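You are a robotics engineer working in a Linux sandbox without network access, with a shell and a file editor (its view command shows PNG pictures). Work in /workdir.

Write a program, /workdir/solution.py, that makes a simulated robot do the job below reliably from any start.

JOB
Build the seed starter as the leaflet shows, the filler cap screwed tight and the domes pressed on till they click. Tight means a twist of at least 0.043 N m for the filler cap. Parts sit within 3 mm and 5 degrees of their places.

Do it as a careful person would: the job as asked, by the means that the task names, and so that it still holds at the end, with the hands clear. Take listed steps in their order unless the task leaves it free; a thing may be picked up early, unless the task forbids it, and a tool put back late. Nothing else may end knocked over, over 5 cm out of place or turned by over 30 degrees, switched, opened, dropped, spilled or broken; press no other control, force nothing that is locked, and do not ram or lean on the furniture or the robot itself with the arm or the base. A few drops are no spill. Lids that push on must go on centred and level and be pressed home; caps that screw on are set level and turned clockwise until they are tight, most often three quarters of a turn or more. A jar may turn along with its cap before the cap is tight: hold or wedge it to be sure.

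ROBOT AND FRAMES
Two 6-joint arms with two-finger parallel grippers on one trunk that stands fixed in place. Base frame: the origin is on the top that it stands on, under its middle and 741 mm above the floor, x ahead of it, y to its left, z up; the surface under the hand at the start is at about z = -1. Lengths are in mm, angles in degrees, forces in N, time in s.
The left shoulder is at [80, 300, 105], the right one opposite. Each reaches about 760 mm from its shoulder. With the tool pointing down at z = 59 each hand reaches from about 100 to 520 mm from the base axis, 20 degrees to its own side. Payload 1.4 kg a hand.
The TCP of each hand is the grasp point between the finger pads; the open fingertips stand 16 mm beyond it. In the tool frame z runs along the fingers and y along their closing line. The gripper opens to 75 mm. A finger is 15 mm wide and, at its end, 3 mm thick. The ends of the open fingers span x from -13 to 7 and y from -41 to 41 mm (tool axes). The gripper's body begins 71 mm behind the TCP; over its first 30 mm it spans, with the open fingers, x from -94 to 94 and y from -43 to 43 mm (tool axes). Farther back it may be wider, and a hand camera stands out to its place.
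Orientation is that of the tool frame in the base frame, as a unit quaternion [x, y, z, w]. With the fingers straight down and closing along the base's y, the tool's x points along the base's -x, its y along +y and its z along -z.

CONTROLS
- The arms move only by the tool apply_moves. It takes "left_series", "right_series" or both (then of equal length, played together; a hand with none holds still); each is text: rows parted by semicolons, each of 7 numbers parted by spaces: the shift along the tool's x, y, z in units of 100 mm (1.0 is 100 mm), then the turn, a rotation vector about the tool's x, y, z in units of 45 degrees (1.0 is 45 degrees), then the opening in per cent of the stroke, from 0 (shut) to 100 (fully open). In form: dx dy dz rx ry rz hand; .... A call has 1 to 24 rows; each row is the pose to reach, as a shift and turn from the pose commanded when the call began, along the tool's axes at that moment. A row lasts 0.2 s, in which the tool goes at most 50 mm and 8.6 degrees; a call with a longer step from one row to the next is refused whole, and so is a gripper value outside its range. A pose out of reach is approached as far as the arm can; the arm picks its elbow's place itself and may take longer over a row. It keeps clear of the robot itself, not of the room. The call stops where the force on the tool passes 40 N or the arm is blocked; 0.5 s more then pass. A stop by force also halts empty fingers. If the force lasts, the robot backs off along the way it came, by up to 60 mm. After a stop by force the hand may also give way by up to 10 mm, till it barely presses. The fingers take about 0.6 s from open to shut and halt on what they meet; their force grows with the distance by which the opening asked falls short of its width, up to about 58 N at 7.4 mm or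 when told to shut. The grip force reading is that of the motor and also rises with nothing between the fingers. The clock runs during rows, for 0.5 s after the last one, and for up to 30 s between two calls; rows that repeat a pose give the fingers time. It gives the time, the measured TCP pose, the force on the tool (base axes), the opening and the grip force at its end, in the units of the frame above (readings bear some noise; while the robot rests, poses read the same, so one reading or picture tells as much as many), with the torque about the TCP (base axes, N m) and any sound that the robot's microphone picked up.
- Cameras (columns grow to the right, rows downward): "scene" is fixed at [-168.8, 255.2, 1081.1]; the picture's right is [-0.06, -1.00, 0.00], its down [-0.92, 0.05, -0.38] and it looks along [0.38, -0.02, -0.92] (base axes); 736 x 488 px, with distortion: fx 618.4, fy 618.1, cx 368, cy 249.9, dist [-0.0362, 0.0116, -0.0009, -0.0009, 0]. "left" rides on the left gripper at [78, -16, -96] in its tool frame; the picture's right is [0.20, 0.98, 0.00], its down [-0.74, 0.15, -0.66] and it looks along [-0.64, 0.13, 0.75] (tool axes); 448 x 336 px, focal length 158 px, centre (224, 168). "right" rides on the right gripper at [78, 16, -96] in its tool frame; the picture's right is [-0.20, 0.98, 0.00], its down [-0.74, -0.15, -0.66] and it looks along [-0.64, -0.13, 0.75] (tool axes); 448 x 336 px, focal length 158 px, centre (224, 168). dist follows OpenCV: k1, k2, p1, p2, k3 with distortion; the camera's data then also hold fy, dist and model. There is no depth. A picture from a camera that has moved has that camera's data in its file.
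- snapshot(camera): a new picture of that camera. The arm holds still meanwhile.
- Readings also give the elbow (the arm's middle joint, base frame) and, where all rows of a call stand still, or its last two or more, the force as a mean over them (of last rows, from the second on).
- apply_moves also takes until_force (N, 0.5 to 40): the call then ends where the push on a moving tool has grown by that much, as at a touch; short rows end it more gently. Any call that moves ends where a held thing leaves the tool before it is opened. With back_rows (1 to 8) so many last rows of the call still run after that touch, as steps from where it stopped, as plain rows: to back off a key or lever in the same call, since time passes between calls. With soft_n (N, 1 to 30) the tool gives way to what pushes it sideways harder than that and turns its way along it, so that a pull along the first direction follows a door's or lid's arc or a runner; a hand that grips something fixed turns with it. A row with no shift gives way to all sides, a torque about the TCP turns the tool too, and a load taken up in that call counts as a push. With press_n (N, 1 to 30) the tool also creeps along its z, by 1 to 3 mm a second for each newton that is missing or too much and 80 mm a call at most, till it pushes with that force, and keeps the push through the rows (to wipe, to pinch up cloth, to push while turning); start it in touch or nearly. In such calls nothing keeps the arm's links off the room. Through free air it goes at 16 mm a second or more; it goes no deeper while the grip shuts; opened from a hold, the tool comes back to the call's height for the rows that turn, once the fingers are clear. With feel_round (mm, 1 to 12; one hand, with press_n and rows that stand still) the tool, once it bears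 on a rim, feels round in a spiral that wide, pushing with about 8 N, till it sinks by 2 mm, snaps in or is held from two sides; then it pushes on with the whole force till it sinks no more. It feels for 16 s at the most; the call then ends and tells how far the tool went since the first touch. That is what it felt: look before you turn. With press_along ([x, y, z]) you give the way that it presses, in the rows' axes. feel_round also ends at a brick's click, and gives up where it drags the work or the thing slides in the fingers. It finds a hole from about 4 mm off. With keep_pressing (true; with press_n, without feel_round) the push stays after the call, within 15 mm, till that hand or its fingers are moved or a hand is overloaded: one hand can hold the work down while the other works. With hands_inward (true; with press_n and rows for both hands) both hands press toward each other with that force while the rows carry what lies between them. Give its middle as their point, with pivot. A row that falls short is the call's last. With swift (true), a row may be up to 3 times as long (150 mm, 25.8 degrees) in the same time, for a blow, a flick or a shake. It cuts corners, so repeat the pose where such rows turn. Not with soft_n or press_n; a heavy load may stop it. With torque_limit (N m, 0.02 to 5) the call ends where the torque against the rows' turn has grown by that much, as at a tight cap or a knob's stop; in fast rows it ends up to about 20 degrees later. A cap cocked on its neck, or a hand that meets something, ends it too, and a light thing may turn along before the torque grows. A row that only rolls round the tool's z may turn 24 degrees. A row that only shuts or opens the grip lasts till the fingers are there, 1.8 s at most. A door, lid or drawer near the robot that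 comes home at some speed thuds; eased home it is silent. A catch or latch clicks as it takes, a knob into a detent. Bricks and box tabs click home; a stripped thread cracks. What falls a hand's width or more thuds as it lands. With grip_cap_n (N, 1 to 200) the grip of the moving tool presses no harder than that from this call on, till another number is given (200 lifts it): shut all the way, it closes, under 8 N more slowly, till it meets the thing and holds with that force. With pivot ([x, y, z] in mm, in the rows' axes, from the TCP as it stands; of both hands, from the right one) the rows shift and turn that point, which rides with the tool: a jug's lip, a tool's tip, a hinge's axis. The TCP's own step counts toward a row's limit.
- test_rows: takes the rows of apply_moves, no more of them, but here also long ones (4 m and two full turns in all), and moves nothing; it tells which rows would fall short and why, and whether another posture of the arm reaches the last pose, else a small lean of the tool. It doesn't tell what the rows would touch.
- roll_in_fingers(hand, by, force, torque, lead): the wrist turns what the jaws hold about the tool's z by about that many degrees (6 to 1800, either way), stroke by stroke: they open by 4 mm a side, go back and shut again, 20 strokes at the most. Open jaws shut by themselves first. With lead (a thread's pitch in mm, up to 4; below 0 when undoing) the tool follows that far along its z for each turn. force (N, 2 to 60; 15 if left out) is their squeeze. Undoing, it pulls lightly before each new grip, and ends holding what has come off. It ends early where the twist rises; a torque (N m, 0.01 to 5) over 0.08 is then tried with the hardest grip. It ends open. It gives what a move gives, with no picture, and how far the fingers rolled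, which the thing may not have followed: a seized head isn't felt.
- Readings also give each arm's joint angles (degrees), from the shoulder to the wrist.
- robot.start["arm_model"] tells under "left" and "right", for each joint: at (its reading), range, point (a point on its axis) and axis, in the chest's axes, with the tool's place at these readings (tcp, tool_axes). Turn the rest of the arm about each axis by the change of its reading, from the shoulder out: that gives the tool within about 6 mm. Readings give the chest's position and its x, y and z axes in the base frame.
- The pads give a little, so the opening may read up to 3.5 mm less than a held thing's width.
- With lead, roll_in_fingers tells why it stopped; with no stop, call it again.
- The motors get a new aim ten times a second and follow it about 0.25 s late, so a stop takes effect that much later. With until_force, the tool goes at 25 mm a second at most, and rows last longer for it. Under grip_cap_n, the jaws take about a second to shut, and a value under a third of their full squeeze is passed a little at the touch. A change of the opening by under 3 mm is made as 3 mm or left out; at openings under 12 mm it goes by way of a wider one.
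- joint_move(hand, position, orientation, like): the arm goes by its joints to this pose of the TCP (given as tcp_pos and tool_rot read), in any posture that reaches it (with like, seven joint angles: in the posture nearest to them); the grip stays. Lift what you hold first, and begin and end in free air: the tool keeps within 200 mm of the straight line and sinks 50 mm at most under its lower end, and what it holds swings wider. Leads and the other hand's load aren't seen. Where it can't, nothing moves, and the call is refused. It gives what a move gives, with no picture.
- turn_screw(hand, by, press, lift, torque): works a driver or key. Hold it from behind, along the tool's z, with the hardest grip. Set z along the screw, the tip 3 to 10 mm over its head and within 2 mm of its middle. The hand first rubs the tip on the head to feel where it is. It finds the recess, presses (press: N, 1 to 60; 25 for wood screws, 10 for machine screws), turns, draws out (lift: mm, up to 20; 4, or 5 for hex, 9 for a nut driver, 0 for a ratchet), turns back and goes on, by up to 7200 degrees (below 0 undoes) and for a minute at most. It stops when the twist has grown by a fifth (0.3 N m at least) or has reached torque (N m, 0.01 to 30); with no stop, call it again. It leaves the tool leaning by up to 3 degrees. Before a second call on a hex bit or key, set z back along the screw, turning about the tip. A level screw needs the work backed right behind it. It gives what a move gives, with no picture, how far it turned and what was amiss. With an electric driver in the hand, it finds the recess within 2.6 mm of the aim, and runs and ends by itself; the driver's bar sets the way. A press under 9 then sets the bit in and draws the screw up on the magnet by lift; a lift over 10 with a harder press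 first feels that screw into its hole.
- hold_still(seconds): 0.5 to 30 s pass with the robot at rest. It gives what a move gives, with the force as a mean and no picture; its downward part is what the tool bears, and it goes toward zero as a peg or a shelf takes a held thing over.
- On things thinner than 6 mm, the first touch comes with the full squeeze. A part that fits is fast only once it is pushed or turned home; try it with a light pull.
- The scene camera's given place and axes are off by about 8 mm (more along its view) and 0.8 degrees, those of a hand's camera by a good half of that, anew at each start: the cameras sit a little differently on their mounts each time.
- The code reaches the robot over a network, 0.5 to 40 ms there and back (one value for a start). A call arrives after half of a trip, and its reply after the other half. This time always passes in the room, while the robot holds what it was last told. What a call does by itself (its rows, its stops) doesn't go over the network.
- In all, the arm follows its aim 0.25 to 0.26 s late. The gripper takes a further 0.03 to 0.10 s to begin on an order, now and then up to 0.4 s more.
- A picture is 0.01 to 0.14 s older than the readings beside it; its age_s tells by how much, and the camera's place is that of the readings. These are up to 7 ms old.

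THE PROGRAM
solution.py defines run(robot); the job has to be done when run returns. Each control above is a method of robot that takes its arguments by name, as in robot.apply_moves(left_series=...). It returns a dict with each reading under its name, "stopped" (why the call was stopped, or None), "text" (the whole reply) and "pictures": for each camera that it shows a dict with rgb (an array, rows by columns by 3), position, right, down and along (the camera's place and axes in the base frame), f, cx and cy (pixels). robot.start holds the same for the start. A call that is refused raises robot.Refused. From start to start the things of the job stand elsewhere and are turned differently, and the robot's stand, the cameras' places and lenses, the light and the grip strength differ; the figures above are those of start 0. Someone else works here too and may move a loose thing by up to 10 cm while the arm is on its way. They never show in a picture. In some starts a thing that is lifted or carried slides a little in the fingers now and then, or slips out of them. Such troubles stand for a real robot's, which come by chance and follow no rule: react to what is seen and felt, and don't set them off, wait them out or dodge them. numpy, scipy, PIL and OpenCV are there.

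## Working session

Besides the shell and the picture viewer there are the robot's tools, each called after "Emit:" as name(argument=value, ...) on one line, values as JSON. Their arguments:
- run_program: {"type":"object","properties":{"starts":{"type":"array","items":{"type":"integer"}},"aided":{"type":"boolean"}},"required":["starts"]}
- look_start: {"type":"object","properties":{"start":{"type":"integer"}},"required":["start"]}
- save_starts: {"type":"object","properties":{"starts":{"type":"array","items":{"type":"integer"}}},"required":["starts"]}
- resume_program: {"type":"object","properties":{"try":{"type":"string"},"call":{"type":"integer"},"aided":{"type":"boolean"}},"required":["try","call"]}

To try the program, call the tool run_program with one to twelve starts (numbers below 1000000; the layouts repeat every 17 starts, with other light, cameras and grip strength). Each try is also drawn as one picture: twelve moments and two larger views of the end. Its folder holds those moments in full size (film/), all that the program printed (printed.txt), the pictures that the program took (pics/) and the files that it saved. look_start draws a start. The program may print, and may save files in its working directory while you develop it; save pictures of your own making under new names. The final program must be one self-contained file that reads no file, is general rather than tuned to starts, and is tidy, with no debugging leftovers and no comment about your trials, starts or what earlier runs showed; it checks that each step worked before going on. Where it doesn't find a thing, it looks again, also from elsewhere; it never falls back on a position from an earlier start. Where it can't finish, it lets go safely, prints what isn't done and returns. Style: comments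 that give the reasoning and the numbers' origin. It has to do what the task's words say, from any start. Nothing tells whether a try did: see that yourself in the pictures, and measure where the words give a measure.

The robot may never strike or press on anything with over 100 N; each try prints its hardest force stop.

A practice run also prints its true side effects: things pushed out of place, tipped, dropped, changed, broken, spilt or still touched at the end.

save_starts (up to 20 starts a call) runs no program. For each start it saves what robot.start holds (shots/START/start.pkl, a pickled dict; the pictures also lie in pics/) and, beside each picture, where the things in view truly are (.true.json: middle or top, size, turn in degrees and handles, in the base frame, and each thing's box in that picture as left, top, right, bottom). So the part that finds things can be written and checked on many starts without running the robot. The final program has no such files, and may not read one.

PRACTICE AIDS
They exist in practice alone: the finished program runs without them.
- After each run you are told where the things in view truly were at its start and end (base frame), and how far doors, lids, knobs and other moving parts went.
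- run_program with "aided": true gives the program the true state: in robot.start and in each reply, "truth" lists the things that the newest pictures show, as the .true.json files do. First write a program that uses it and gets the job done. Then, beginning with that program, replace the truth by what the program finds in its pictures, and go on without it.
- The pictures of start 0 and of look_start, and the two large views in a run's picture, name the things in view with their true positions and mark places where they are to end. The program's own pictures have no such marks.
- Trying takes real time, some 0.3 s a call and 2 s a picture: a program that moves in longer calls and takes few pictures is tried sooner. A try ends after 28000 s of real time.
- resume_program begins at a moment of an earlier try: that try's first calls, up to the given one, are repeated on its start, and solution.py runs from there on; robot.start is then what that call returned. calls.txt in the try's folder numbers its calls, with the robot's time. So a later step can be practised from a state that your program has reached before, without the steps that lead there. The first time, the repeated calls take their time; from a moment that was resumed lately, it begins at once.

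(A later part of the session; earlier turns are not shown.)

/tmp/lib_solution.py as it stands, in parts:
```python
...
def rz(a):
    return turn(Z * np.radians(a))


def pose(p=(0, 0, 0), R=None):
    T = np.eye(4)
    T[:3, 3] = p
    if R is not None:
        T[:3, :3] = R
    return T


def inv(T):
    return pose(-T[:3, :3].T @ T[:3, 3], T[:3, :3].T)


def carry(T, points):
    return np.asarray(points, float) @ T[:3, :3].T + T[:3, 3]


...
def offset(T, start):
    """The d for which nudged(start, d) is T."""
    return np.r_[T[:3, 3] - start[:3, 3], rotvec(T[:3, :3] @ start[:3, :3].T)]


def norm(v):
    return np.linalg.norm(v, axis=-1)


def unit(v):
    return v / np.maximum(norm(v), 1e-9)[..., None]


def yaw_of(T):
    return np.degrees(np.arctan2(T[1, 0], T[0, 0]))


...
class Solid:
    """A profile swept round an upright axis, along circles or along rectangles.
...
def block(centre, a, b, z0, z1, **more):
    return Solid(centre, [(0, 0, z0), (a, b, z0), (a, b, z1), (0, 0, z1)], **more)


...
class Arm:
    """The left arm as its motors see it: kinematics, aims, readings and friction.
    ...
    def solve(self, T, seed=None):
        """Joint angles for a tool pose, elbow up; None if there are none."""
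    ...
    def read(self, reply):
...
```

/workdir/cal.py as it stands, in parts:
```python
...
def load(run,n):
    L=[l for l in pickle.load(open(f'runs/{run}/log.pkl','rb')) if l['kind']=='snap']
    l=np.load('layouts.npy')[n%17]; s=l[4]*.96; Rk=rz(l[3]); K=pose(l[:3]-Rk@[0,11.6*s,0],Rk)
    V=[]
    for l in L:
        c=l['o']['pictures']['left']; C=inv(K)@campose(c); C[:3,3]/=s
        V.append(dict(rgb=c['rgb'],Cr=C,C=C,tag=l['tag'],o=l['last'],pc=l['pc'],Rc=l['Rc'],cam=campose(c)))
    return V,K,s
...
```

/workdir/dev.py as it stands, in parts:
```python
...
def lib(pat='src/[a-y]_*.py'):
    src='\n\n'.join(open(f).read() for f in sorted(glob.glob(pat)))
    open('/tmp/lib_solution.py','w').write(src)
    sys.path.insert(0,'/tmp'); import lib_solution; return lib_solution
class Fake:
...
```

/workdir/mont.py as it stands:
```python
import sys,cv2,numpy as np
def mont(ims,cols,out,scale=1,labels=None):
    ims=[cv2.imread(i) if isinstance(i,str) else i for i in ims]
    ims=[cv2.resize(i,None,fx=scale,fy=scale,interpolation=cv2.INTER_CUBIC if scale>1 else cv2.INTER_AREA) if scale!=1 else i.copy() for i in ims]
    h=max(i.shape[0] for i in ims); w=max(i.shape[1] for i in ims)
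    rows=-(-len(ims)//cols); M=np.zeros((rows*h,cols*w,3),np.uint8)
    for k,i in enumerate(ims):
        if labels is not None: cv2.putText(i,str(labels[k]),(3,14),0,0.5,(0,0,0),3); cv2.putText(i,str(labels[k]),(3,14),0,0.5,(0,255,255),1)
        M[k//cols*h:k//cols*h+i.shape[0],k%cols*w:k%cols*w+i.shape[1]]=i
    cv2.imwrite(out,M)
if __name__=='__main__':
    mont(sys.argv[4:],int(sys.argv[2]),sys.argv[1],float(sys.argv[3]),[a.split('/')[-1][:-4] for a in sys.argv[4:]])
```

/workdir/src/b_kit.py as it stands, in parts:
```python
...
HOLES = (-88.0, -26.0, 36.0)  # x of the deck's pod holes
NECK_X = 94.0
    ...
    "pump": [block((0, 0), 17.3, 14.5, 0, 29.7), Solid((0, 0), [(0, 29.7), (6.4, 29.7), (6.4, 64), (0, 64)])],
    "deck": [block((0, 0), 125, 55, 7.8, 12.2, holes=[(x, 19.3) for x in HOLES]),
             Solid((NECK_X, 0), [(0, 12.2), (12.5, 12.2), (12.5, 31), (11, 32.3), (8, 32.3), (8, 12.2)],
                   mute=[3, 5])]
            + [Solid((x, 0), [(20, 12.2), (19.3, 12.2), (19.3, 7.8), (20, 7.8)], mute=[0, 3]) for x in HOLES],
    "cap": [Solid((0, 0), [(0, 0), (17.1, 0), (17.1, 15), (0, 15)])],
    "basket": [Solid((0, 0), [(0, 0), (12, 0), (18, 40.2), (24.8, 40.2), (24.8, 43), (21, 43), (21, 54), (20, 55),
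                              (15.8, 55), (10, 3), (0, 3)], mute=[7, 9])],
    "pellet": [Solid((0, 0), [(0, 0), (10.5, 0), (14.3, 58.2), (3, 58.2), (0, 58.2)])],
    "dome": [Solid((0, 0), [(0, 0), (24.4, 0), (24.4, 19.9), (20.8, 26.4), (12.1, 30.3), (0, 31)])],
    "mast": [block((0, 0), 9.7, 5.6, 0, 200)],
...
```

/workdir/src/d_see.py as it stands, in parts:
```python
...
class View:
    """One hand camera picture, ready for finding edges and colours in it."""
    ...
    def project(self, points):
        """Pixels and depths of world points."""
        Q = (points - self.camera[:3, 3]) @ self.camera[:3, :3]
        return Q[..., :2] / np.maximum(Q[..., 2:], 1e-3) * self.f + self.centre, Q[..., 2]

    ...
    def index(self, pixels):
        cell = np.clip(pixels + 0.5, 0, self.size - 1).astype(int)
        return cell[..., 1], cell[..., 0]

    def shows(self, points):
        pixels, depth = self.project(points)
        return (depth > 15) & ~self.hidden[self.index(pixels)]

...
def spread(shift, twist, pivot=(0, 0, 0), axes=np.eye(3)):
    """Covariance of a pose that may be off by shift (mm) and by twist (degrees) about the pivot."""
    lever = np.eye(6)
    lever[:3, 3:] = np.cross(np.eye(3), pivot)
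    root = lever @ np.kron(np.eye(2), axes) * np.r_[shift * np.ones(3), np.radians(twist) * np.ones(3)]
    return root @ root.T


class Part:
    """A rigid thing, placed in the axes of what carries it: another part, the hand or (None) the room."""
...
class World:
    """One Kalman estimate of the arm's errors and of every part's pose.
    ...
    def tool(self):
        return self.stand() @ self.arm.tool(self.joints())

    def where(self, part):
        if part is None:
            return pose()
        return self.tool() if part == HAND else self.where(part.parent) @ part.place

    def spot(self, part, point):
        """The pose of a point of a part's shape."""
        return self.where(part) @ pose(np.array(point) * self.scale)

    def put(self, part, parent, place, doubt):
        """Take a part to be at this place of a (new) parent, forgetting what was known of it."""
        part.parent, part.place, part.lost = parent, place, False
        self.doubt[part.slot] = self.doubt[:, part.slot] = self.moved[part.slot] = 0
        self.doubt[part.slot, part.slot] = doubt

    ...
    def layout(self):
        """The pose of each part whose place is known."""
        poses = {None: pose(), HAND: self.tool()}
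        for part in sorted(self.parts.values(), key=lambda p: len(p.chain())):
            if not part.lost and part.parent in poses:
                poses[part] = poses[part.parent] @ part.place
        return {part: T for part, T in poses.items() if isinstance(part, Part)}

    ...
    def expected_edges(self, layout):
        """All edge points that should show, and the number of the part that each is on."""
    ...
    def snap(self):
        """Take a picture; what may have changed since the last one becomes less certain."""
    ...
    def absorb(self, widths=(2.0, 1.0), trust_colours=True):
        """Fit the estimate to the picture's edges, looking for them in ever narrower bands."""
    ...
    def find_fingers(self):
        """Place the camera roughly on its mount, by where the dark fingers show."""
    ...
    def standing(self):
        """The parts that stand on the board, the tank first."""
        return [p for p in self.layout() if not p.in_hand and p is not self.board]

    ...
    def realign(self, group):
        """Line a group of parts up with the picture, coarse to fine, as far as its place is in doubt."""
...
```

View /workdir/v/a.png

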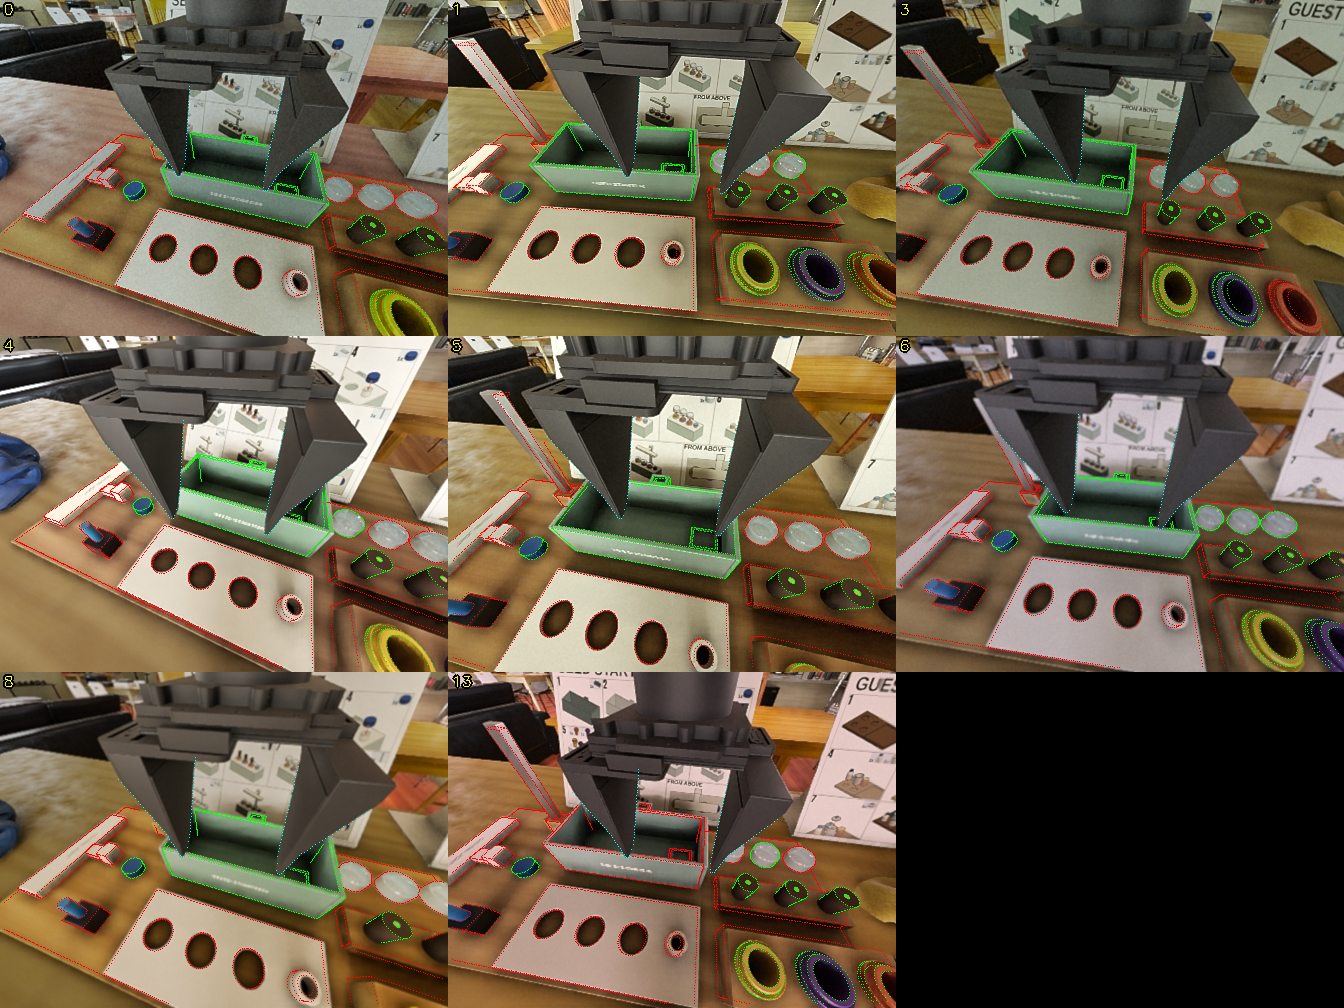

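```bash
cd /workdir && cat ex/e3.py | head -50; python - <<'E'
import pickle
for r in ('005_start2','009_start4'):
    L=pickle.load(open(f'/workdir/runs/{r}/log.pkl','rb'))
    print(type(L),len(L)); 
    for x in L[:4]: print(type(x), [type(y) if not isinstance(y,str) else y for y in x][:8])
E
sed -n 1,60p ex/base.py
```

```text
PLAN=[([-0.02, 3.35, 84.81, 66.84, 89.99, -0.02], 0), ([-21.91, 22.31, 76.25, 80.97, 77.9, -91.65], 1), ([-22.69, 19.72, 78.2, 74.2, 70.98, -56.51], 1), ([-17.13, 19.86, 80.2, 64.32, 96.62, 14.46], 1), ([-15.6, 26.67, 72.37, 75.7, 119.03, 58.67], 1), ([-28.07, -0.68, 108.37, 45.77, 90.09, 79.7], 1), ([-31.46, -20.3, 115.51, 56.82, 92.05, 99.33], 0), ([-28.32, -4.35, 110.85, 65.12, 84.08, 67.1], 1), ([-25.72, -15.37, 92.38, 59.12, 99.81, 33.84], 0), ([-1.45, -8.93, 116.41, 49.8, 120.09, 63.65], 1), ([-6.43, -13.13, 117.98, 41.37, 92.67, 11.84], 1), ([-9.34, 4.83, 97.47, 65.95, 70.78, -56.54], 1), ([2.35, 2.64, 104.56, 72.82, 94.26, -89.89], 1), ([-11.33, 17.67, 94.63, 71.36, 120.88, -78.19], 1), ([-38.53, -18.87, 105.06, 51.71, 84.9, -76.47], 0), ([-42.9, -2.05, 107.81, 50.9, 57.57, -67.77], 1), ([-48.69, 0.43, 107.17, 44.68, 62.17, -18.14], 1), ([-44.03, 10.16, 91.55, 64.98, 95.4, 57.42], 1), ([-26.88, 20.04, 79.66, 83.68, 116.3, 98.57], 1), ([-18.27, 23.49, 81.55, 59.22, 129.52, -72.44], 1), ([-28.67, 43.45, 38.77, 79.5, 118.41, -29.58], 1), ([-23.8, 11.36, 55.81, 61.1, 131.01, -23.11], 0), ([-32.12, 3.58, 93.35, 45.77, 121.87, 26.18], 1), ([-56.09, -3.78, 70.21, 69.96, 97.16, 48.02], 0), ([-63.67, 39.32, 40.88, 82.09, 67.7, 33.91], 1), ([-71.31, 30.57, 67.16, 74.74, 54.79, 71.29], 1), ([-74.62, 40.24, 64.93, 76.88, 74.34, 90.49], 1), ([-71.54, 42.64, 56.19, 76.07, 81.65, 45.84], 1), ([-67.06, 24.19, 84.12, 43.3, 79.65, -5.29], 1), ([-61.5, 33.76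, 69.41, 59.72, 74.51, -52.22], 1), ([-56.03, 30.83, 76.72, 64.74, 91.27, -98.15], 1), ([-58.79, 24.23, 71.95, 75.2, 73.73, -79.63], 0), ([-59.37, 35.13, 73.9, 83.72, 64.05, -104.12], 1), ([-66.47, 13.39, 67.64, 71.17, 65.37, -106.31], 0), ([-58.01, 30.6, 74.87, 68.28, 75.54, -50.03], 1), ([-60.11, 14.84, 96.2, 44.38, 81.38, -0.56], 1), ([-64.25, 30.86, 77.87, 68.74, 80.87, 37.53], 1), ([-61.6, 3.56, 115.27, 40.28, 100.15, 90.56], 1), ([-76.39, -25.46, 124.23, 30.71, 78.27, 100.19], 0), ([-96.92, -19.1, 141.41, 24.04, 63.8, 72.91], 1), ([-78.62, -25.11, 118.23, 30.5, 88.1, 24.96], 0), ([-65.02, 5.13, 99.62, 56.58, 113.39, 48.4], 1), ([-89.83, 14.61, 97.06, 62.09, 55.62, -12.54], 1), ([-67.47, -10.65, 115.19, 53.17, 69.64, -35.58], 0), ([-55.72, -1.83, 109.19, 47.37, 102.27, -35.06], 1), ([-62.85, -29.98, 144.72, 24.2, 85.19, -92.8], 1), ([-47.49, -37.99, 130.04, 52.41, 73.66, -110.1], 0), ([-55.95, 3.82, 109.15, 83.4, 64.82, -99.02], 1), ([-37.97, -2.53, 116.74, 54.92, 99.51, -22.42], 1), ([-58.2, 4.49, 111.36, 68.48, 86.64, -4.7], 1), ([-40.91, -37.22, 143.65, 44.97, 118.47, 52.5], 1), ([-49.56, -9.87, 122.9, 69.62, 111.89, 106.6], 1), ([-36.92, -26.94, 133.94, 75.48, 84.56, 86.85], 1), ([-10.17, -16.19, 125.5, 74.36, 111.33, 60.35], 1), ([-11.26, -10.28, 122.17, 69.33, 92.96, 3.43], 1), ([-24.58, -20.61, 120.55, 73.19, 72.44, -79.01], 0), ([-25.13, -26.08, 128.63, 75.82, 60.56, -78.54], 1), ([-0.97, -26.44, 129.73, 76.46, 77.71, -81.74], 1), ([45.25, -31.69, 131.8, 76.57, 84.28, -93.46], 1), ([50.65, -16.13, 122.95, 69.91, 105.97, -25.24], 1), ([38.07, 1.1, 108.61, 78.65, 98.2, 7.23], 1), ([-6.41, -4.17, 117.08, 71.62, 73.28, 20.43], 1), ([-22.38, -15.17, 128.38, 75.85, 71.23, 47.34], 1), ([-5.49, -9.2, 98.12, 82.43, 55.1, -54.46], 0), ([44.05, 1.8, 102.67, 82.33, 66.02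, -104.32], 1), ([48.17, -13.08, 118.28, 60.12, 76.27, -65.77], 1), ([35.4, -5.11, 110.86, 58.83, 66.91, -2.09], 1), ([73.02, -35.96, 140.87, 43.15, 131.28, 56.25], 1), ([48.29, -21.04, 124.89, 58.42, 108.52, 92.02], 1), ([43.55, -20.24, 124.24, 60.08, 87.13, -90.18], 1), ([31.12, 20.76, 82.63, 82.08, 77.9, -45.37], 1), ([32.89, -4.57, 107.99, 56.9, 99.88, 0.08], 1), ([35.91, 7.93, 99.91, 70.55, 119.69, 48.0], 1), ([22.65, 7.47, 97.55, 83.14, 108.55, 105.51], 1), ([16.85, -19.81, 104.22, 75.12, 101.81, 84.94], 0), ([4.42, 16.36, 96.71, 63.9, 85.47, 88.85], 1), ([11.03, 6.7, 105.07, 45.31, 91.55, 28.35], 1), ([6.47, 28.0, 77.29, 67.1, 60.87, -23.86], 1), ([13.63, 29.3, 74.48, 80.37, 62.52, -62.21], 1), ([35.99, 10.8, 84.74, 69.95, 83.17, -84.51], 0), ([40.64, 21.92, 93.92, 63.45, 112.69, -75.85], 1)]
def run(robot):
    a=Arm(robot); a.verbose=False
    try:
        for q,k in PLAN:
            o=a.go(*a.K.fk(np.array(q)),joint=True,hold=1)
            if any('reach' in x for x in o) or np.linalg.norm(a.p-a.pc)>25: a.show('!!')
            if k: a.snap()
        for g in (80,60,45,30,15,0):
            a.go(g=g,hold=2); a.snap(tag='fingers')
    finally: save()
<class 'list'> 159
<class 'dict'> ['kind', 'o']
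<class 'dict'> ['kind', 'pc', 'Rc', 'o', 'kw']
<class 'dict'> ['kind', 'pc', 'Rc', 'o', 'kw']
<class 'dict'> ['kind', 'tag', 'pc', 'Rc', 'o', 'last']
<class 'list'> 247
<class 'dict'> ['kind', 'o']
<class 'dict'> ['kind', 'pc', 'Rc', 'o', 'kw']
<class 'dict'> ['kind', 'tag', 'pc', 'Rc', 'o', 'qs']
<class 'dict'> ['kind', 'tag', 'pc', 'Rc', 'o', 'last']
import numpy as np, cv2, pickle, os, time
from scipy.spatial.transform import Rotation as Rot
DOWN=np.diag([-1.,1,-1])
def rz(a): return Rot.from_euler('z',a,degrees=True).as_matrix()
def ry(a): return Rot.from_euler('y',a,degrees=True).as_matrix()
def rx(a): return Rot.from_euler('x',a,degrees=True).as_matrix()
CAM=np.array([78,-16,-96.])
LOG=[]
np.set_printoptions(precision=1,suppress=True,linewidth=200)
class Arm:
    def __init__(s,robot,side='left'):
        s.r=robot; s.side=side; s.take(robot.start); s.pc=s.p.copy(); s.Rc=s.R.copy(); s.g=100; s.K=Kin(robot.start,side); s.verbose=True
        LOG.append(dict(kind='start',o=robot.start))
    def take(s,o):
        s.o=o; s.p=np.array(o[s.side+'_tcp_pos']); s.R=Rot.from_quat(o[s.side+'_tool_rot']).as_matrix(); s.q=np.array(o[s.side+'_joint angles'])[[0,1,3,4,5,6]]
    def go(s,p=None,R=None,g=None,step=40,hold=0,joint=False,turn=8,**kw):
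        p=s.pc if p is None else np.array(p,float); R=s.Rc if R is None else R
        if g is not None: s.g=g
        q0=s.K.ik(s.pc,s.Rc,s.q); q1=s.K.ik(p,R,q0)
        if s.K.margin(q1)<1: print('UNREACHABLE',p,q1); return None
        d=p-s.pc; w=Rot.from_matrix(s.Rc.T@R).as_rotvec()
        n=int(max(1,np.ceil(np.linalg.norm(d)/step),np.ceil(np.degrees(np.linalg.norm(w))/turn)))
        if joint:
            while True:
                P=[s.K.fk(q0+(q1-q0)*i/n) for i in range(n+1)]
                if all(np.linalg.norm(a[0]-b[0])<step and np.degrees(Rot.from_matrix(a[1].T@b[1]).magnitude())<8 for a,b in zip(P,P[1:])): break
                n+=1
            P=P[1:]
        else: P=[(s.pc+d*i/n,s.Rc@rv(w*i/n)) for i in range(1,n+1)]
        P+=[P[-1]]*hold
        while P:
            Q,P=P[:24],P[24:]
            rows=[np.r_[s.Rc.T@(a-s.pc)/100,Rot.from_matrix(s.Rc.T@b).as_rotvec(degrees=True)/45,s.g] for a,b in Q]
            o=s.r.apply_moves(**{s.side+'_series':'; '.join(' '.join('%.5f'%x for x in r) for r in rows)},**kw)
            s.pc,s.Rc=Q[-1]; s.take(o)
            LOG.append(dict(kind='go',pc=s.pc,Rc=s.Rc,o=o,kw=kw))
            if o['stopped']: break
        if s.verbose or o['stopped']: s.show('go')
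        return o
    def show(s,tag):
        o=s.o
        extra={k:v for k,v in o.items() if not k.startswith(('left_','right_','chest','left joints','right joints')) and k not in('text','truth','pictures','clock','stopped')}
        print(tag,s.pc,'err',s.p-s.pc,Rot.from_matrix(s.R@s.Rc.T).as_rotvec(degrees=True),'F',o[s.side+'_force'],o[s.side+'_moment'],'gap',o[s.side+'_finger_gap'],o[s.side+'_grasp_force'],o['stopped'] or '',o['clock'],extra or '')
    def snap(s,cam=None,tag=''):
        o=s.r.snapshot(camera=cam or s.side); LOG.append(dict(kind='snap',tag=tag,pc=s.pc,Rc=s.Rc,o=o,last=s.o)); return o
def save(): pickle.dump(LOG,open('log.pkl','wb'))
def kitframe(o):
    t=[t for t in o['truth'] if t['name']=='planter tank'][0]
    s=t['size'][0]/250; R=rz(t['yaw']); c=np.array(t['centre'],float); c[2]=t['foot_top_z'][0]
    return c-R@[0,11.5*s,0],R,s
def sendq(a,qs,tag='',**kw):
    P=[a.K.fk(q) for q in qs]
    n=int(np.degrees(Rot.from_matrix(a.Rc.T@P[0][1]).magnitude())/8.4+np.linalg.norm(P[0][0]-a.pc)//49); qc=a.K.ik(a.pc,a.Rc,a.q); P=[a.K.fk(qc+(qs[0]-qc)*(i+1)/(n+1)) for i in range(n)]+P
    rows=[np.r_[a.Rc.T@(p-a.pc)/100,Rot.from_matrix(a.Rc.T@R).as_rotvec(degrees=True)/45,a.g] for p,R in P]
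    o=a.r.apply_moves(left_series='; '.join(' '.join('%.6f'%x for x in r) for r in rows),**kw)
    a.pc,a.Rc=P[-1]; a.take(o); o.pop('text'); LOG.append(dict(kind='go',tag=tag,pc=a.pc,Rc=a.Rc,o=o,qs=qs))
    if o['stopped']: a.show('!!')
    return o
def sync(a,p,R):
    o=a.r.joint_move(hand='left',position=list(map(float,p)),orientation=Rot.from_matrix(R).as_quat().tolist()); a.take(o); a.pc=np.array(p,float); a.Rc=R
```

```bash
cd /workdir && cat > t2.py <<'E'
from dev import *
import time
S=lib()
ims=[];lab=[]
L=pickle.load(open(f'runs/005_start2/log.pkl','rb'))
r=Fake(L[0]['o']); a=S.Arm(r); w=S.World(a)
V=[x for x in L if x['kind']=='snap']
V=V[7:]+V[:7]
for k,x in enumerate(V):
    a.read(x['last']); a.aim=a.solve(S.pose(x['pc'],x['Rc']),a.q); r.next=x['o']
    t=time.time(); w.snap()
    if k==0:
        w.put(w.board,None,S.pose((345,375,0),S.rz(-90)),S.spread((25,50,.01),(.01,.01,5)))
        w.find_fingers()
    T0=S.inv(w.where(w.board))@w.tool()
    w.realign(w.standing())
    m=w.absorb((3,2,1.4,1),False) if k<4 else w.absorb()
    T1=S.inv(w.where(w.board))@w.tool(); d=S.offset(T1,T0)
    bad=[f'{p.name}:{p.shown:.0f}/{p.edge_match:.2f}/{p.colour_match:.2f}' for p in w.standing() if p.shown>=10 and not p.seen]
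    if k<12 or k%4==0 or bad: print(k,round(m,2),round(time.time()-t,2),d[:3],np.degrees(d[3:]),round(w.scale*250,1),round(-w.errors[38],1),w.errors[7:12],w.errors[:3],bad)
print(S.carry(w.where(w.parts['tank']),(0,11.6*w.scale,0)),S.yaw_of(w.where(w.board)))
print(w.errors[6:36].reshape(5,6))
for p,P in zip(list(w.parts.values())[1:],S.PACKING): print(p.name,p.place[:3,3]/w.scale-P[3][:3],round(S.yaw_of(p.place),1))
E
python t2.py
```

```text
0 0.86 0.91 [54.65 -6.42  5.95] [ 1.95  2.82 -8.27] 242.3 7.4 [-0.47 -0.33 -1.5   0.39 -4.18] [ 4.86  2.88 -4.86] ['tank:584/0.82/0.22', 'mast:104/0.91/0.18', 'lamp:26/0.91/0.28', 'dome 1:54/0.94/0.29', 'dome 2:32/0.90/0.29']
1 0.75 0.48 [ 4.43 -3.81  4.2 ] [ 0.44 -0.73 -0.18] 248.8 5.8 [-0.35 -1.01 -0.75 -0.57 -5.98] [ 4.92  2.49 -4.69] ['purple basket:29/0.36/0.73']
2 0.79 0.5 [-1.51 -0.52  0.5 ] [-0.02  0.43  0.09] 249.0 5.3 [-0.28 -0.82 -0.84 -0.35 -5.76] [ 4.95  2.61 -4.85] ['deck:285/0.80/0.34']
3 0.77 0.49 [0.46 2.24 0.02] [ 0.39  0.04 -0.27] 249.3 5.5 [ 0.15 -1.16 -0.82 -0.25 -5.32] [ 5.08  2.32 -4.75] ['orange basket:29/0.42/0.90', 'mast:66/0.89/0.03']
4 0.72 0.26 [-1.27  0.23 -1.31] [-0.19 -0.49  0.16] 248.9 4.7 [ 0.82 -1.08 -0.98 -0.09 -5.02] [ 5.14  2.38 -4.61] []
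5 0.7 0.24 [ 1.32  0.1  -0.02] [-0.14  0.    0.06] 248.8 3.8 [ 0.32 -0.66 -1.21 -0.09 -4.98] [ 5.18  2.39 -4.57] ['cap:56/0.24/0.47']
6 0.82 0.27 [ 0.71  0.38 -0.11] [ 0.07 -0.01  0.03] 248.7 4.6 [ 0.23 -0.7  -1.12 -0.07 -4.9 ] [ 5.24  2.56 -4.62] ['pump:59/0.44/0.17']
7 0.79 0.26 [-1.12 -0.06  0.87] [ 0.06  0.05 -0.07] 249.1 3.0 [ 0.3  -0.39 -1.43 -0.05 -4.97] [ 5.22  2.58 -4.64] ['pump:31/0.61/0.12', 'mast:27/0.63/0.31']
8 0.78 0.26 [-0.03  0.23  1.28] [-0.04  0.29 -0.03] 249.4 3.0 [ 0.5  -0.45 -1.42 -0.02 -5.04] [ 5.12  2.59 -4.82] ['cap:50/0.34/0.53']
9 0.83 0.21 [0.12 1.18 0.3 ] [ 0.06  0.03 -0.12] 249.3 1.8 [ 0.5  -0.18 -1.66 -0.02 -5.02] [ 5.09  2.59 -4.8 ] []
10 0.82 0.22 [-0.61  0.65  0.19] [ 0.08 -0.03 -0.13] 249.4 1.4 [ 0.54 -0.14 -1.71 -0.04 -5.02] [ 5.05  2.63 -4.82] ['cap:14/0.24/0.33']
11 0.78 0.24 [-1.08 -0.4  -1.28] [-0.05 -0.   -0.27] 249.2 0.0 [ 0.64  0.12 -2.06 -0.02 -5.1 ] [ 5.    2.64 -4.89] ['pump:59/0.72/0.34']
12 0.87 0.28 [-0.51  0.   -0.49] [-0.07 -0.21  0.18] 248.9 2.0 [ 0.54 -0.2  -1.65 -0.03 -5.03] [ 5.    2.54 -4.86] []
13 0.84 0.29 [ 0.42  0.35 -1.33] [-0.1  -0.26 -0.01] 248.6 2.6 [ 0.47 -0.21 -1.54  0.01 -5.01] [ 5.01  2.5  -4.82] ['pump:20/0.80/0.32']
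16 0.83 0.25 [ 0.63  0.31 -0.12] [ 0.05 -0.13 -0.03] 248.9 2.6 [ 0.57 -0.25 -1.52 -0.01 -4.97] [ 5.01  2.53 -4.83] []
18 0.78 0.33 [-0.38  0.82  0.08] [ 0.06  0.19 -0.06] 249.1 2.2 [ 0.57 -0.19 -1.58 -0.01 -4.97] [ 5.    2.55 -4.83] ['orange basket:26/0.60/0.06']
20 0.81 0.25 [-0.38  0.1   0.22] [ 0.03 -0.03  0.07] 249.2 2.4 [ 0.59 -0.26 -1.53 -0.01 -4.95] [ 4.99  2.58 -4.83] []
24 0.79 0.24 [-0.22 -0.43  0.44] [-0.06  0.01 -0.02] 249.3 2.4 [ 0.57 -0.1  -1.52  0.08 -4.94] [ 5.04  2.67 -4.79] []
28 0.79 0.35 [-0.3   1.02 -0.46] [0.15 0.04 0.  ] 249.2 2.7 [ 0.5  -0.09 -1.51  0.06 -4.98] [ 5.    2.64 -4.83] []
32 0.81 0.28 [ 0.16 -0.88  0.02] [-0.19  0.01 -0.03] 249.4 2.3 [ 0.54 -0.01 -1.6   0.07 -4.98] [ 5.03  2.62 -4.8 ] ['tank:70/0.43/0.75']
35 0.82 0.36 [ 0.45  0.22 -0.15] [ 0.09  0.03 -0.11] 249.7 1.9 [ 0.45  0.15 -1.68  0.07 -4.96] [ 5.   2.6 -4.8] ['purple basket:51/0.28/0.99']
36 0.75 0.39 [ 0.8  -0.7  -0.19] [-0.12 -0.16  0.07] 249.7 2.1 [ 0.43  0.12 -1.64  0.07 -4.96] [ 4.99  2.58 -4.78] []
40 0.78 0.31 [ 1.02  0.57 -0.25] [ 0.14 -0.15  0.01] 249.8 2.6 [ 0.41  0.06 -1.56  0.05 -4.96] [ 4.97  2.52 -4.79] []
41 0.82 0.35 [-0.01 -0.06 -0.24] [-0.03  0.03 -0.06] 249.8 2.6 [ 0.41  0.06 -1.55  0.04 -4.96] [ 4.95  2.52 -4.79] ['orange basket:75/0.44/0.80']
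43 0.63 0.25 [-0.27 -0.22 -0.15] [-0.11  0.13  0.1 ] 249.9 2.7 [ 0.44  0.03 -1.53  0.04 -4.95] [ 4.97  2.54 -4.79] ['orange basket:133/0.44/0.70']
44 0.69 0.23 [ 0.09 -0.09 -0.35] [-0.    0.03 -0.05] 249.9 2.7 [ 0.44  0.03 -1.53  0.04 -4.95] [ 4.97  2.54 -4.8 ] []
46 0.72 0.29 [-0.13  0.18  0.15] [ 0.08  0.   -0.05] 249.9 2.8 [ 0.45  0.02 -1.51  0.05 -4.95] [ 5.01  2.56 -4.78] ['orange basket:118/0.39/0.85']
48 0.79 0.26 [ 0.15 -0.32  0.12] [-0.02 -0.03 -0.1 ] 249.9 2.7 [ 0.44  0.03 -1.52  0.05 -4.95] [ 5.01  2.55 -4.79] ['deck:13/0.94/0.34']
50 0.77 0.26 [ 0.02  0.34 -0.02] [0.01 0.   0.06] 249.9 2.7 [ 0.43  0.03 -1.53  0.05 -4.95] [ 5.    2.53 -4.8 ] ['orange basket:104/0.39/0.62']
52 0.8 0.38 [0.05 0.1  0.25] [ 0.04 -0.02 -0.01] 249.9 2.8 [ 0.43  0.02 -1.52  0.05 -4.96] [ 5.01  2.53 -4.78] []
56 0.72 0.25 [0.09 0.44 0.  ] [ 0.08 -0.04 -0.02] 249.9 2.8 [ 0.43  0.01 -1.51  0.05 -4.96] [ 5.04  2.52 -4.77] ['orange basket:125/0.39/0.72']
57 0.78 0.26 [-0.6  -0.61 -0.61] [-0.18  0.1   0.07] 249.9 2.7 [ 0.43  0.03 -1.51  0.04 -4.96] [ 5.04  2.53 -4.78] ['orange basket:44/0.37/0.48']
58 0.77 0.14 [ 0.03  0.21 -0.03] [ 0.01 -0.02 -0.  ] 249.9 2.7 [ 0.43  0.03 -1.51  0.04 -4.96] [ 5.05  2.54 -4.79] ['orange basket:86/0.43/0.58']
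59 0.76 0.14 [-0.09 -0.04 -0.11] [-0.03  0.01  0.01] 249.9 2.7 [ 0.43  0.03 -1.51  0.04 -4.96] [ 5.04  2.55 -4.79] ['orange basket:105/0.44/0.59']
60 0.76 0.14 [-0.   -0.04 -0.1 ] [-0.02  0.01  0.01] 249.9 2.8 [ 0.43  0.03 -1.51  0.04 -4.96] [ 5.03  2.57 -4.81] ['orange basket:105/0.44/0.61']
61 0.76 0.14 [-0.05 -0.03 -0.12] [-0.03  0.01 -0.  ] 249.9 2.8 [ 0.43  0.03 -1.51  0.04 -4.96] [ 5.03  2.57 -4.81] ['orange basket:105/0.44/0.63']
62 0.77 0.14 [-0.04 -0.05 -0.09] [-0.02  0.01  0.  ] 249.9 2.8 [ 0.43  0.03 -1.51  0.04 -4.96] [ 5.03  2.6  -4.82] ['orange basket:104/0.43/0.61']
63 0.77 0.14 [-0.03 -0.05 -0.08] [-0.02  0.01 -0.  ] 249.9 2.8 [ 0.43  0.03 -1.51  0.04 -4.95] [ 5.03  2.6  -4.82] ['orange basket:103/0.43/0.62']
64 0.76 0.31 [ 0.21 -0.56  0.09] [-0.1  -0.06  0.03] 249.9 2.8 [ 0.43  0.02 -1.49  0.04 -4.95] [ 5.04  2.62 -4.83] []
68 0.86 0.27 [-0.41 -0.45 -0.09] [-0.09  0.03  0.11] 249.9 2.7 [ 0.43  0.07 -1.52  0.03 -4.95] [ 5.08  2.59 -4.84] []
[364.02 434.02  -0.14] -85.79840483704149
[[ 0.    0.43  0.06 -1.52  0.04 -4.96]
 [-0.05 -0.04 -0.03 -0.32 -0.44 -0.45]
 [-0.15 -0.   -0.   -0.05 -0.05 -0.03]
 [ 0.   -0.   -0.01  0.06  0.01  0.  ]
 [-0.06 -0.03 -0.02  0.1   0.07  0.01]]
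tank [-0.09  0.21 -0.3 ] -0.1
pump [-1.55 -0.5  -0.07] -0.1
deck [-0.01 -0.11 -0.2 ] 0.1
cap [ 0.21  0.55 -0.17] -0.0
yellow basket [-0.14 -0.15  0.08] 0.0
purple basket [0.23 0.05 0.15] -0.0
orange basket [ 6.6  -3.14  0.  ] 0.0
mast [-1.12  0.69  0.1 ] -0.1
lamp [-0.76  0.36  0.27] -89.8
pellet 1 [0.3  0.15 0.09] 0.0
pellet 2 [0.3  0.19 0.17] -0.0
pellet 3 [0.31 0.09 0.12] -0.0
dome 1 [0.45 0.32 0.21] 0.0
dome 2 [0.4  0.22 0.18] 0.0
dome 3 [0.43 0.22 0.19] -0.0
```

```bash
cd /workdir && cat >> dev.py <<'E'
def zoom(S,w,point,half=40,scale=5,draw=True):
    v=w.view; c=np.round(v.project(np.array(point,float))[0]).astype(int)
    pad=cv2.copyMakeBorder(v.rgb[:,:,::-1],400,400,400,400,cv2.BORDER_CONSTANT)
    c=np.clip(c,-100,500)
    im=cv2.resize(pad[400+c[1]-half:400+c[1]+half,400+c[0]-half:400+c[0]+half],None,fx=scale,fy=scale,interpolation=cv2.INTER_CUBIC)
    im=np.clip(255*(im/255.)**0.75,0,255).astype('u1')
    if draw:
        lay=w.layout(); e,o=w.expected_edges(lay); parts=list(lay)
        for p,k in zip((v.project(e[:,0])[0]-c+half+.5)*scale-.5,o):
            col=(255,255,0) if k==len(parts) else (255,0,255) if parts[k].in_hand else (0,255,0)
            if abs(p).max()<3000: cv2.circle(im,tuple(np.round(p).astype(int).tolist()),1,col,-1)
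    return np.ascontiguousarray(im[::-1,::-1])
E
cat > t2.py <<'E'
from dev import *
import copy
S=lib()
L=pickle.load(open(f'runs/005_start2/log.pkl','rb'))
r=Fake(L[0]['o']); a=S.Arm(r); w=S.World(a)
V=[x for x in L if x['kind']=='snap']
V=V[7:]+V[:7]
out=[]
for k,x in enumerate(V+V):
    a.read(x['last']); a.aim=a.solve(S.pose(x['pc'],x['Rc']),a.q); r.next=x['o']
    w.snap()
    if k==0:
        w.put(w.board,None,S.pose((345,375,0),S.rz(-90)),S.spread((25,50,.01),(.01,.01,5)))
        w.find_fingers()
    for p,P in zip(list(w.parts.values())[1:],S.PACKING): w.put(p,w.board,S.pose(np.array(P[3][:3])*w.scale,S.rz(P[3][3])),S.spread(.1,.05))
    w.realign(w.standing())
    m=w.absorb((3,2,1.4,1),False) if k<4 else w.absorb()
    if k>=len(V): out.append((x['o']['pictures']['left'],S.inv(w.where(w.board))@w.view.camera,w.view.hidden,w.scale))
pickle.dump(out,open('views2.pkl','wb'))
E
python t2.py
cat > shp.py <<'E'
from dev import *
S=lib()
class W(S.World):
    def __init__(s,sc):
        s.errors=np.zeros(43); s.errors[42]=sc; s.board=S.Part('board','board',None,None,S.pose(),0); s.parts={'board':s.board}
        for n,k,c,sp in S.PACKING: s.parts[n]=S.Part(n,k,None,s.board,S.pose(np.array(sp[:3])*sc,S.rz(sp[3])),0)
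    def tool(s): return S.pose((0,0,5000))
    def finger_edges(s): return np.zeros((0,3,3))
def views(f):
    out=[]
    for pic,cam,hid,sc in pickle.load(open(f,'rb')):
        v=S.View(pic); v.camera=cam; v.hidden=hid; out.append(v)
    return out,W(sc)
def best(V,w,name,pt,n=4,rad=25):
    P=w.spot(w.parts[name],pt)[:3,3]; C=[]
    for k,v in enumerate(V):
        if v.shows(P+np.array([[0,0,0],[rad,0,0],[-rad,0,0],[0,rad,0],[0,-rad,0]])).all():
            d=v.camera[:3,3]-P; C.append((v.project(P)[1],k,S.unit(d)))
    C.sort(key=lambda c:c[0]); out=[]
    for c in C:
        if all(c[2]@o[2]<0.94 for o in out): out.append(c)
    return P,out[:n]
if __name__=='__main__':
    V,w=views('views2.pkl'); ims=[]
    for spec in sys.argv[1:]:
        name,x,y,z,rad=spec.split(','); rad=float(rad)
        P,C=best(V,w,name,(float(x),float(y),float(z)),4,rad*.6)
        for d,k,u in C:
            w.view=V[k]; half=int(rad*158/d); ims.append(cv2.resize(zoom(S,w,P,half,330/2/half),(330,330)))
    mont(ims,4,'v/a.png')
E
python shp.py "yellow basket,0,0,48,45" "deck,94,0,22,30" "cap,0,0,8,32" "pump,0,0,32,50"
```

```text
(no output)
```

View /workdir/v/a.png

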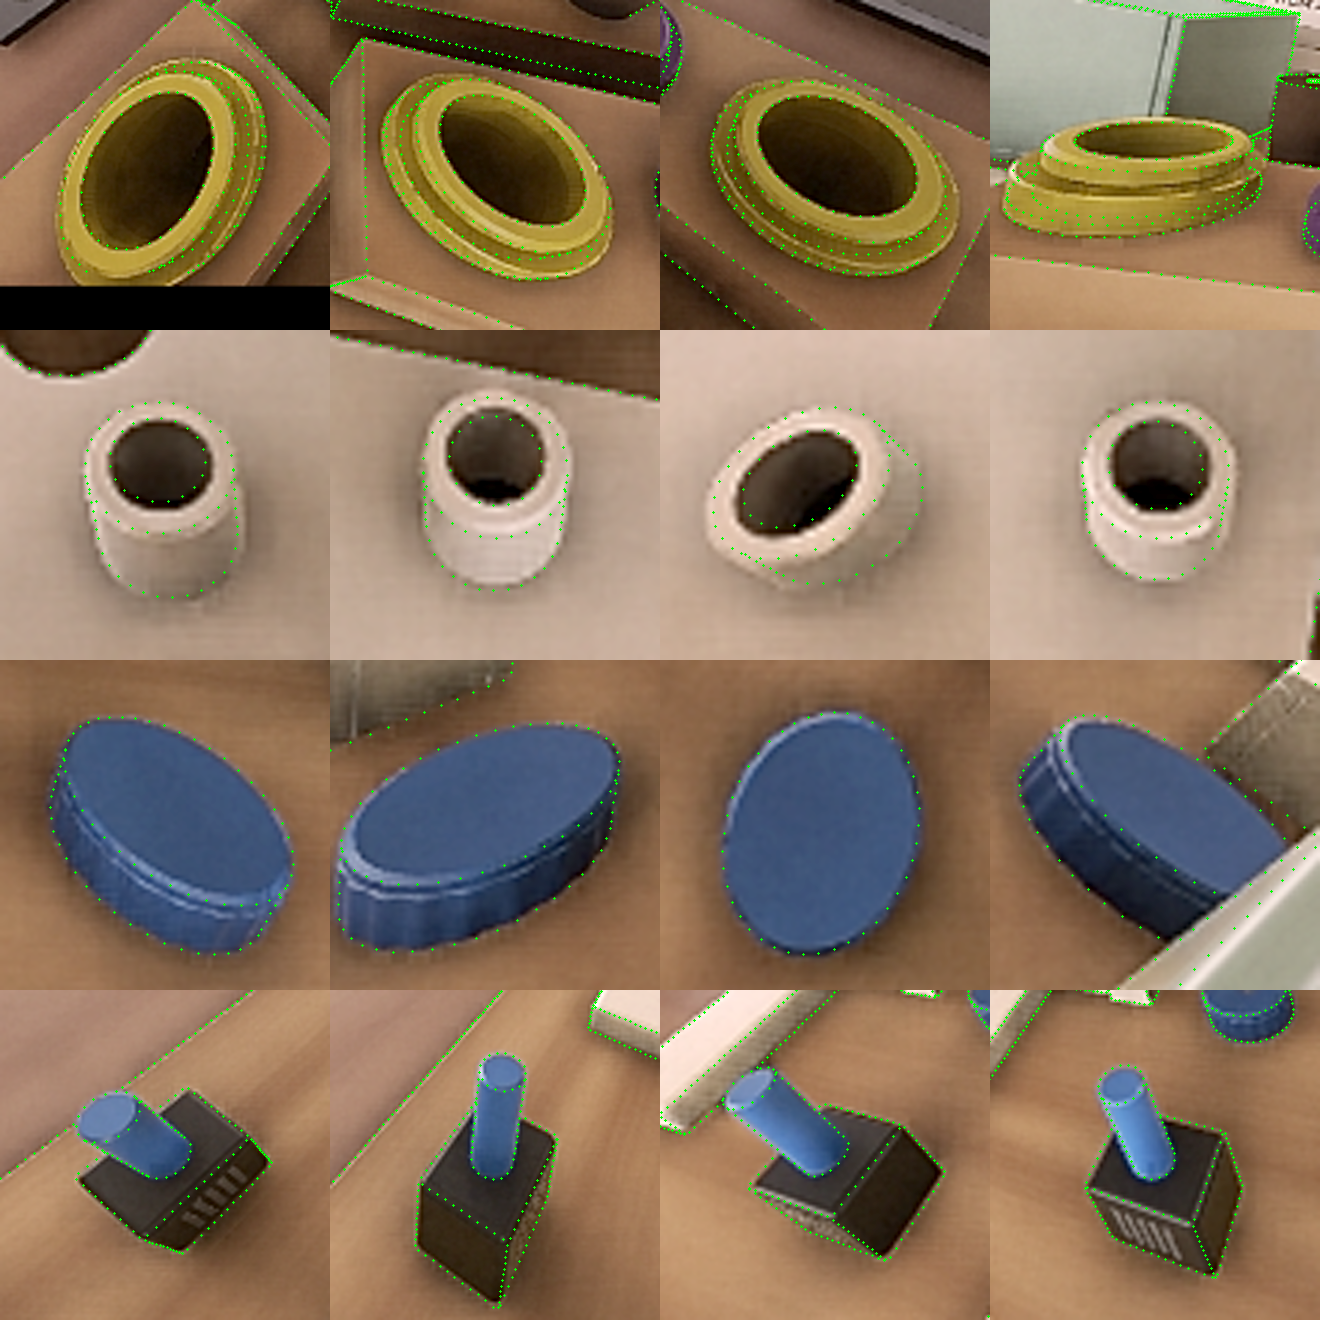

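```bash
cd /workdir && cat > vote.py <<'E'
from shp import *
def vote(V,Ts,sc,rr,zz,near=False,maxd=260):
    R,Zz=np.meshgrid(rr,zz); acc=np.zeros(R.shape); n=np.zeros(R.shape)+1e-6
    for v,TT in zip(V,Ts):
      for T in TT:
        d=v.project(T[:3,3]+T[:3,2]*zz.mean())[1]
        if d<20 or d>maxd: continue
        e=S.carry(S.inv(T),v.camera[:3,3]); a0=np.arctan2(e[1],e[0])
        for t in a0+(np.linspace(-1.5,1.5,24) if near else np.linspace(-np.pi,np.pi,48,endpoint=False)):
            f=lambda t:v.project(S.carry(T,np.stack([R*np.cos(t),R*np.sin(t),Zz],-1)*sc))[0]
            p=f(t); nn=S.unit(f(t+.01)-p)[...,::-1]*(1,-1)
            g=S.norm(cv2.remap(v.image,(p+.4*nn).astype('f4'),None,cv2.INTER_CUBIC)-cv2.remap(v.image,(p-.4*nn).astype('f4'),None,cv2.INTER_CUBIC))
            ok=~v.hidden[v.index(p)]/d**2
            acc+=ok*g/(g+15); n+=ok
    return acc/n
def show(A,rr,zz,name):
    from scipy.ndimage import maximum_filter
    pk=np.argwhere((A==maximum_filter(A,7))&(A>A.mean()+.5*A.std()))
    print(name,[(round(float(rr[j]),1),round(float(zz[i]),1),round(float(A[i,j]),2)) for i,j in pk])
    im=cv2.applyColorMap(((A-A.min())/(A.max()-A.min())*255).astype('u1')[::-1],cv2.COLORMAP_INFERNO)
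    return cv2.resize(im,None,fx=2,fy=2)
if __name__=='__main__':
  V,w=views('views2.pkl'); ims=[]
  for names,x,r,z in [(['yellow basket','orange basket','purple basket'],0,(10,30),(36,60)),(['deck'],94,(2,22),(10,36)),(['cap'],0,(5,25),(-4,20)),(['pellet 1','pellet 2','pellet 3'],0,(0.4,20),(40,64)),(['deck'],-26,(10,30),(-4,20))]:
    rr=np.arange(*r,.2); zz=np.arange(*z,.2)
    for near in (0,1):
        ims.append(show(vote(V,[[w.spot(w.parts[n],(x,0,0)) for n in names]]*len(V),w.scale,rr,zz,near),rr,zz,names[0]))
  mont(ims,5,'v/a.png')
E
python vote.py
```

```text
yellow basket [(25.2, 40.8, 0.38), (25.2, 48.4, 0.49), (24.4, 49.2, 0.48), (20.6, 50.6, 0.4), (20.6, 53.8, 0.55), (15.8, 55.2, 0.71), (19.4, 55.4, 0.46)]
yellow basket [(25.0, 40.6, 0.48), (15.2, 45.0, 0.33), (14.4, 47.8, 0.38), (25.2, 48.4, 0.48), (24.4, 49.2, 0.48), (20.6, 50.4, 0.43), (20.6, 53.8, 0.55), (15.8, 55.0, 0.74), (19.2, 55.0, 0.43), (20.6, 56.4, 0.42), (20.2, 59.2, 0.39)]
deck [(13.2, 14.6, 0.32), (13.8, 16.0, 0.33), (13.8, 17.0, 0.33), (4.4, 19.4, 0.33), (3.0, 20.6, 0.34), (13.4, 23.2, 0.34), (12.8, 31.4, 0.47), (8.6, 32.2, 0.73)]
deck [(12.8, 13.8, 0.34), (3.2, 15.6, 0.33), (2.2, 19.4, 0.38), (13.2, 31.8, 0.46), (8.8, 32.4, 0.73), (13.2, 34.2, 0.43)]
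cap [(18.0, 1.8, 0.36), (17.2, 14.6, 0.53), (16.2, 15.4, 0.51)]
cap [(17.6, 1.0, 0.52), (17.6, 11.6, 0.42), (17.2, 14.6, 0.47), (16.2, 15.6, 0.45), (16.8, 16.6, 0.45)]
pellet 1 [(14.4, 40.6, 0.22), (14.4, 41.8, 0.22), (0.4, 54.2, 0.45), (14.2, 58.2, 0.44), (3.0, 58.4, 0.78), (0.4, 62.4, 0.49)]
pellet 1 [(14.2, 40.2, 0.26), (3.0, 58.2, 0.78), (14.2, 58.2, 0.39), (0.4, 62.6, 0.48)]
deck [(18.4, 9.2, 0.66), (19.2, 12.2, 0.75)]
deck [(19.2, 12.0, 0.83)]
```

View /workdir/v/a.png

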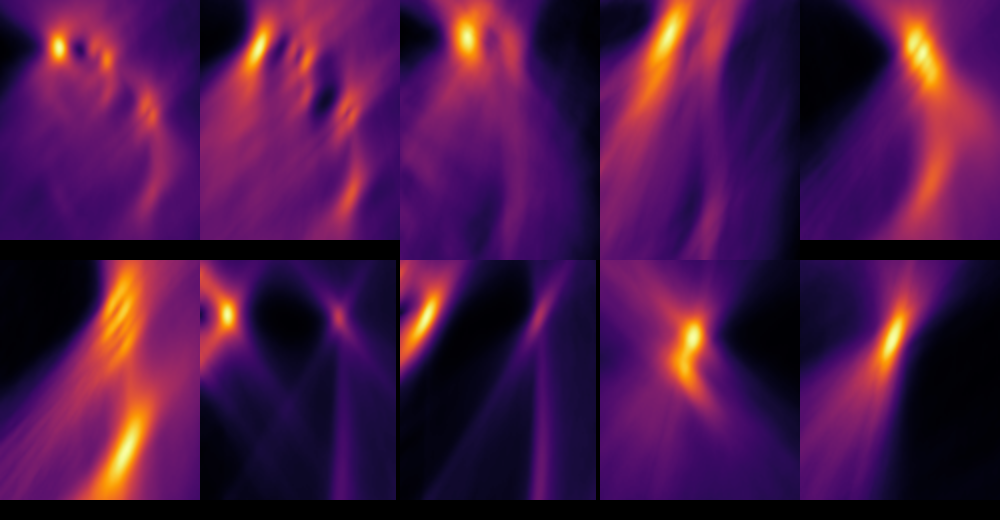

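```bash
cd /workdir && python - <<'E'
s=open('/workdir/src/b_kit.py').read()
i=s.index('    "deck": [block'); j=s.index('    "dome": [Solid')
s=s[:i]+'''    "deck": [block((0, 0), 125, 55, 7.8, 12.2, holes=[(x, 19.3) for x in HOLES]),
             Solid((NECK_X, 0), [(0, 12.2), (13, 12.2), (13, 31.9), (8.6, 32.2), (8.6, 12.2)], mute=[1, 4])]
            + [Solid((x, 0), [(20, 12.2), (19.2, 12.2), (18.8, 8), (20, 8)], mute=[0, 3]) for x in HOLES],
    "cap": [Solid((0, 0), [(0, 0.3), (17.5, 0.3), (17.3, 14.7), (0, 15.5)])],
    "basket": [Solid((0, 0), [(0, 0), (12, 0), (18, 40.4), (25.1, 40.4), (25.1, 48.6), (20.6, 48.6), (20.6, 54.1),
                              (19.4, 55.1), (15.8, 55.1), (10, 3), (0, 3)], mute=[5, 7, 9])],
    "pellet": [Solid((0, 0), [(0, 0), (14.3, 0), (14.3, 58.2), (3, 58.2), (0, 58.2)])],
'''+s[j:]
open('/workdir/src/b_kit.py','w').write(s)
E
python shp.py "pellet 1,0,0,40,40" "dome 1,0,0,15,40" "lamp,0,25,14,45" "tank,0,67,72,28"
```

```text
(no output)
```

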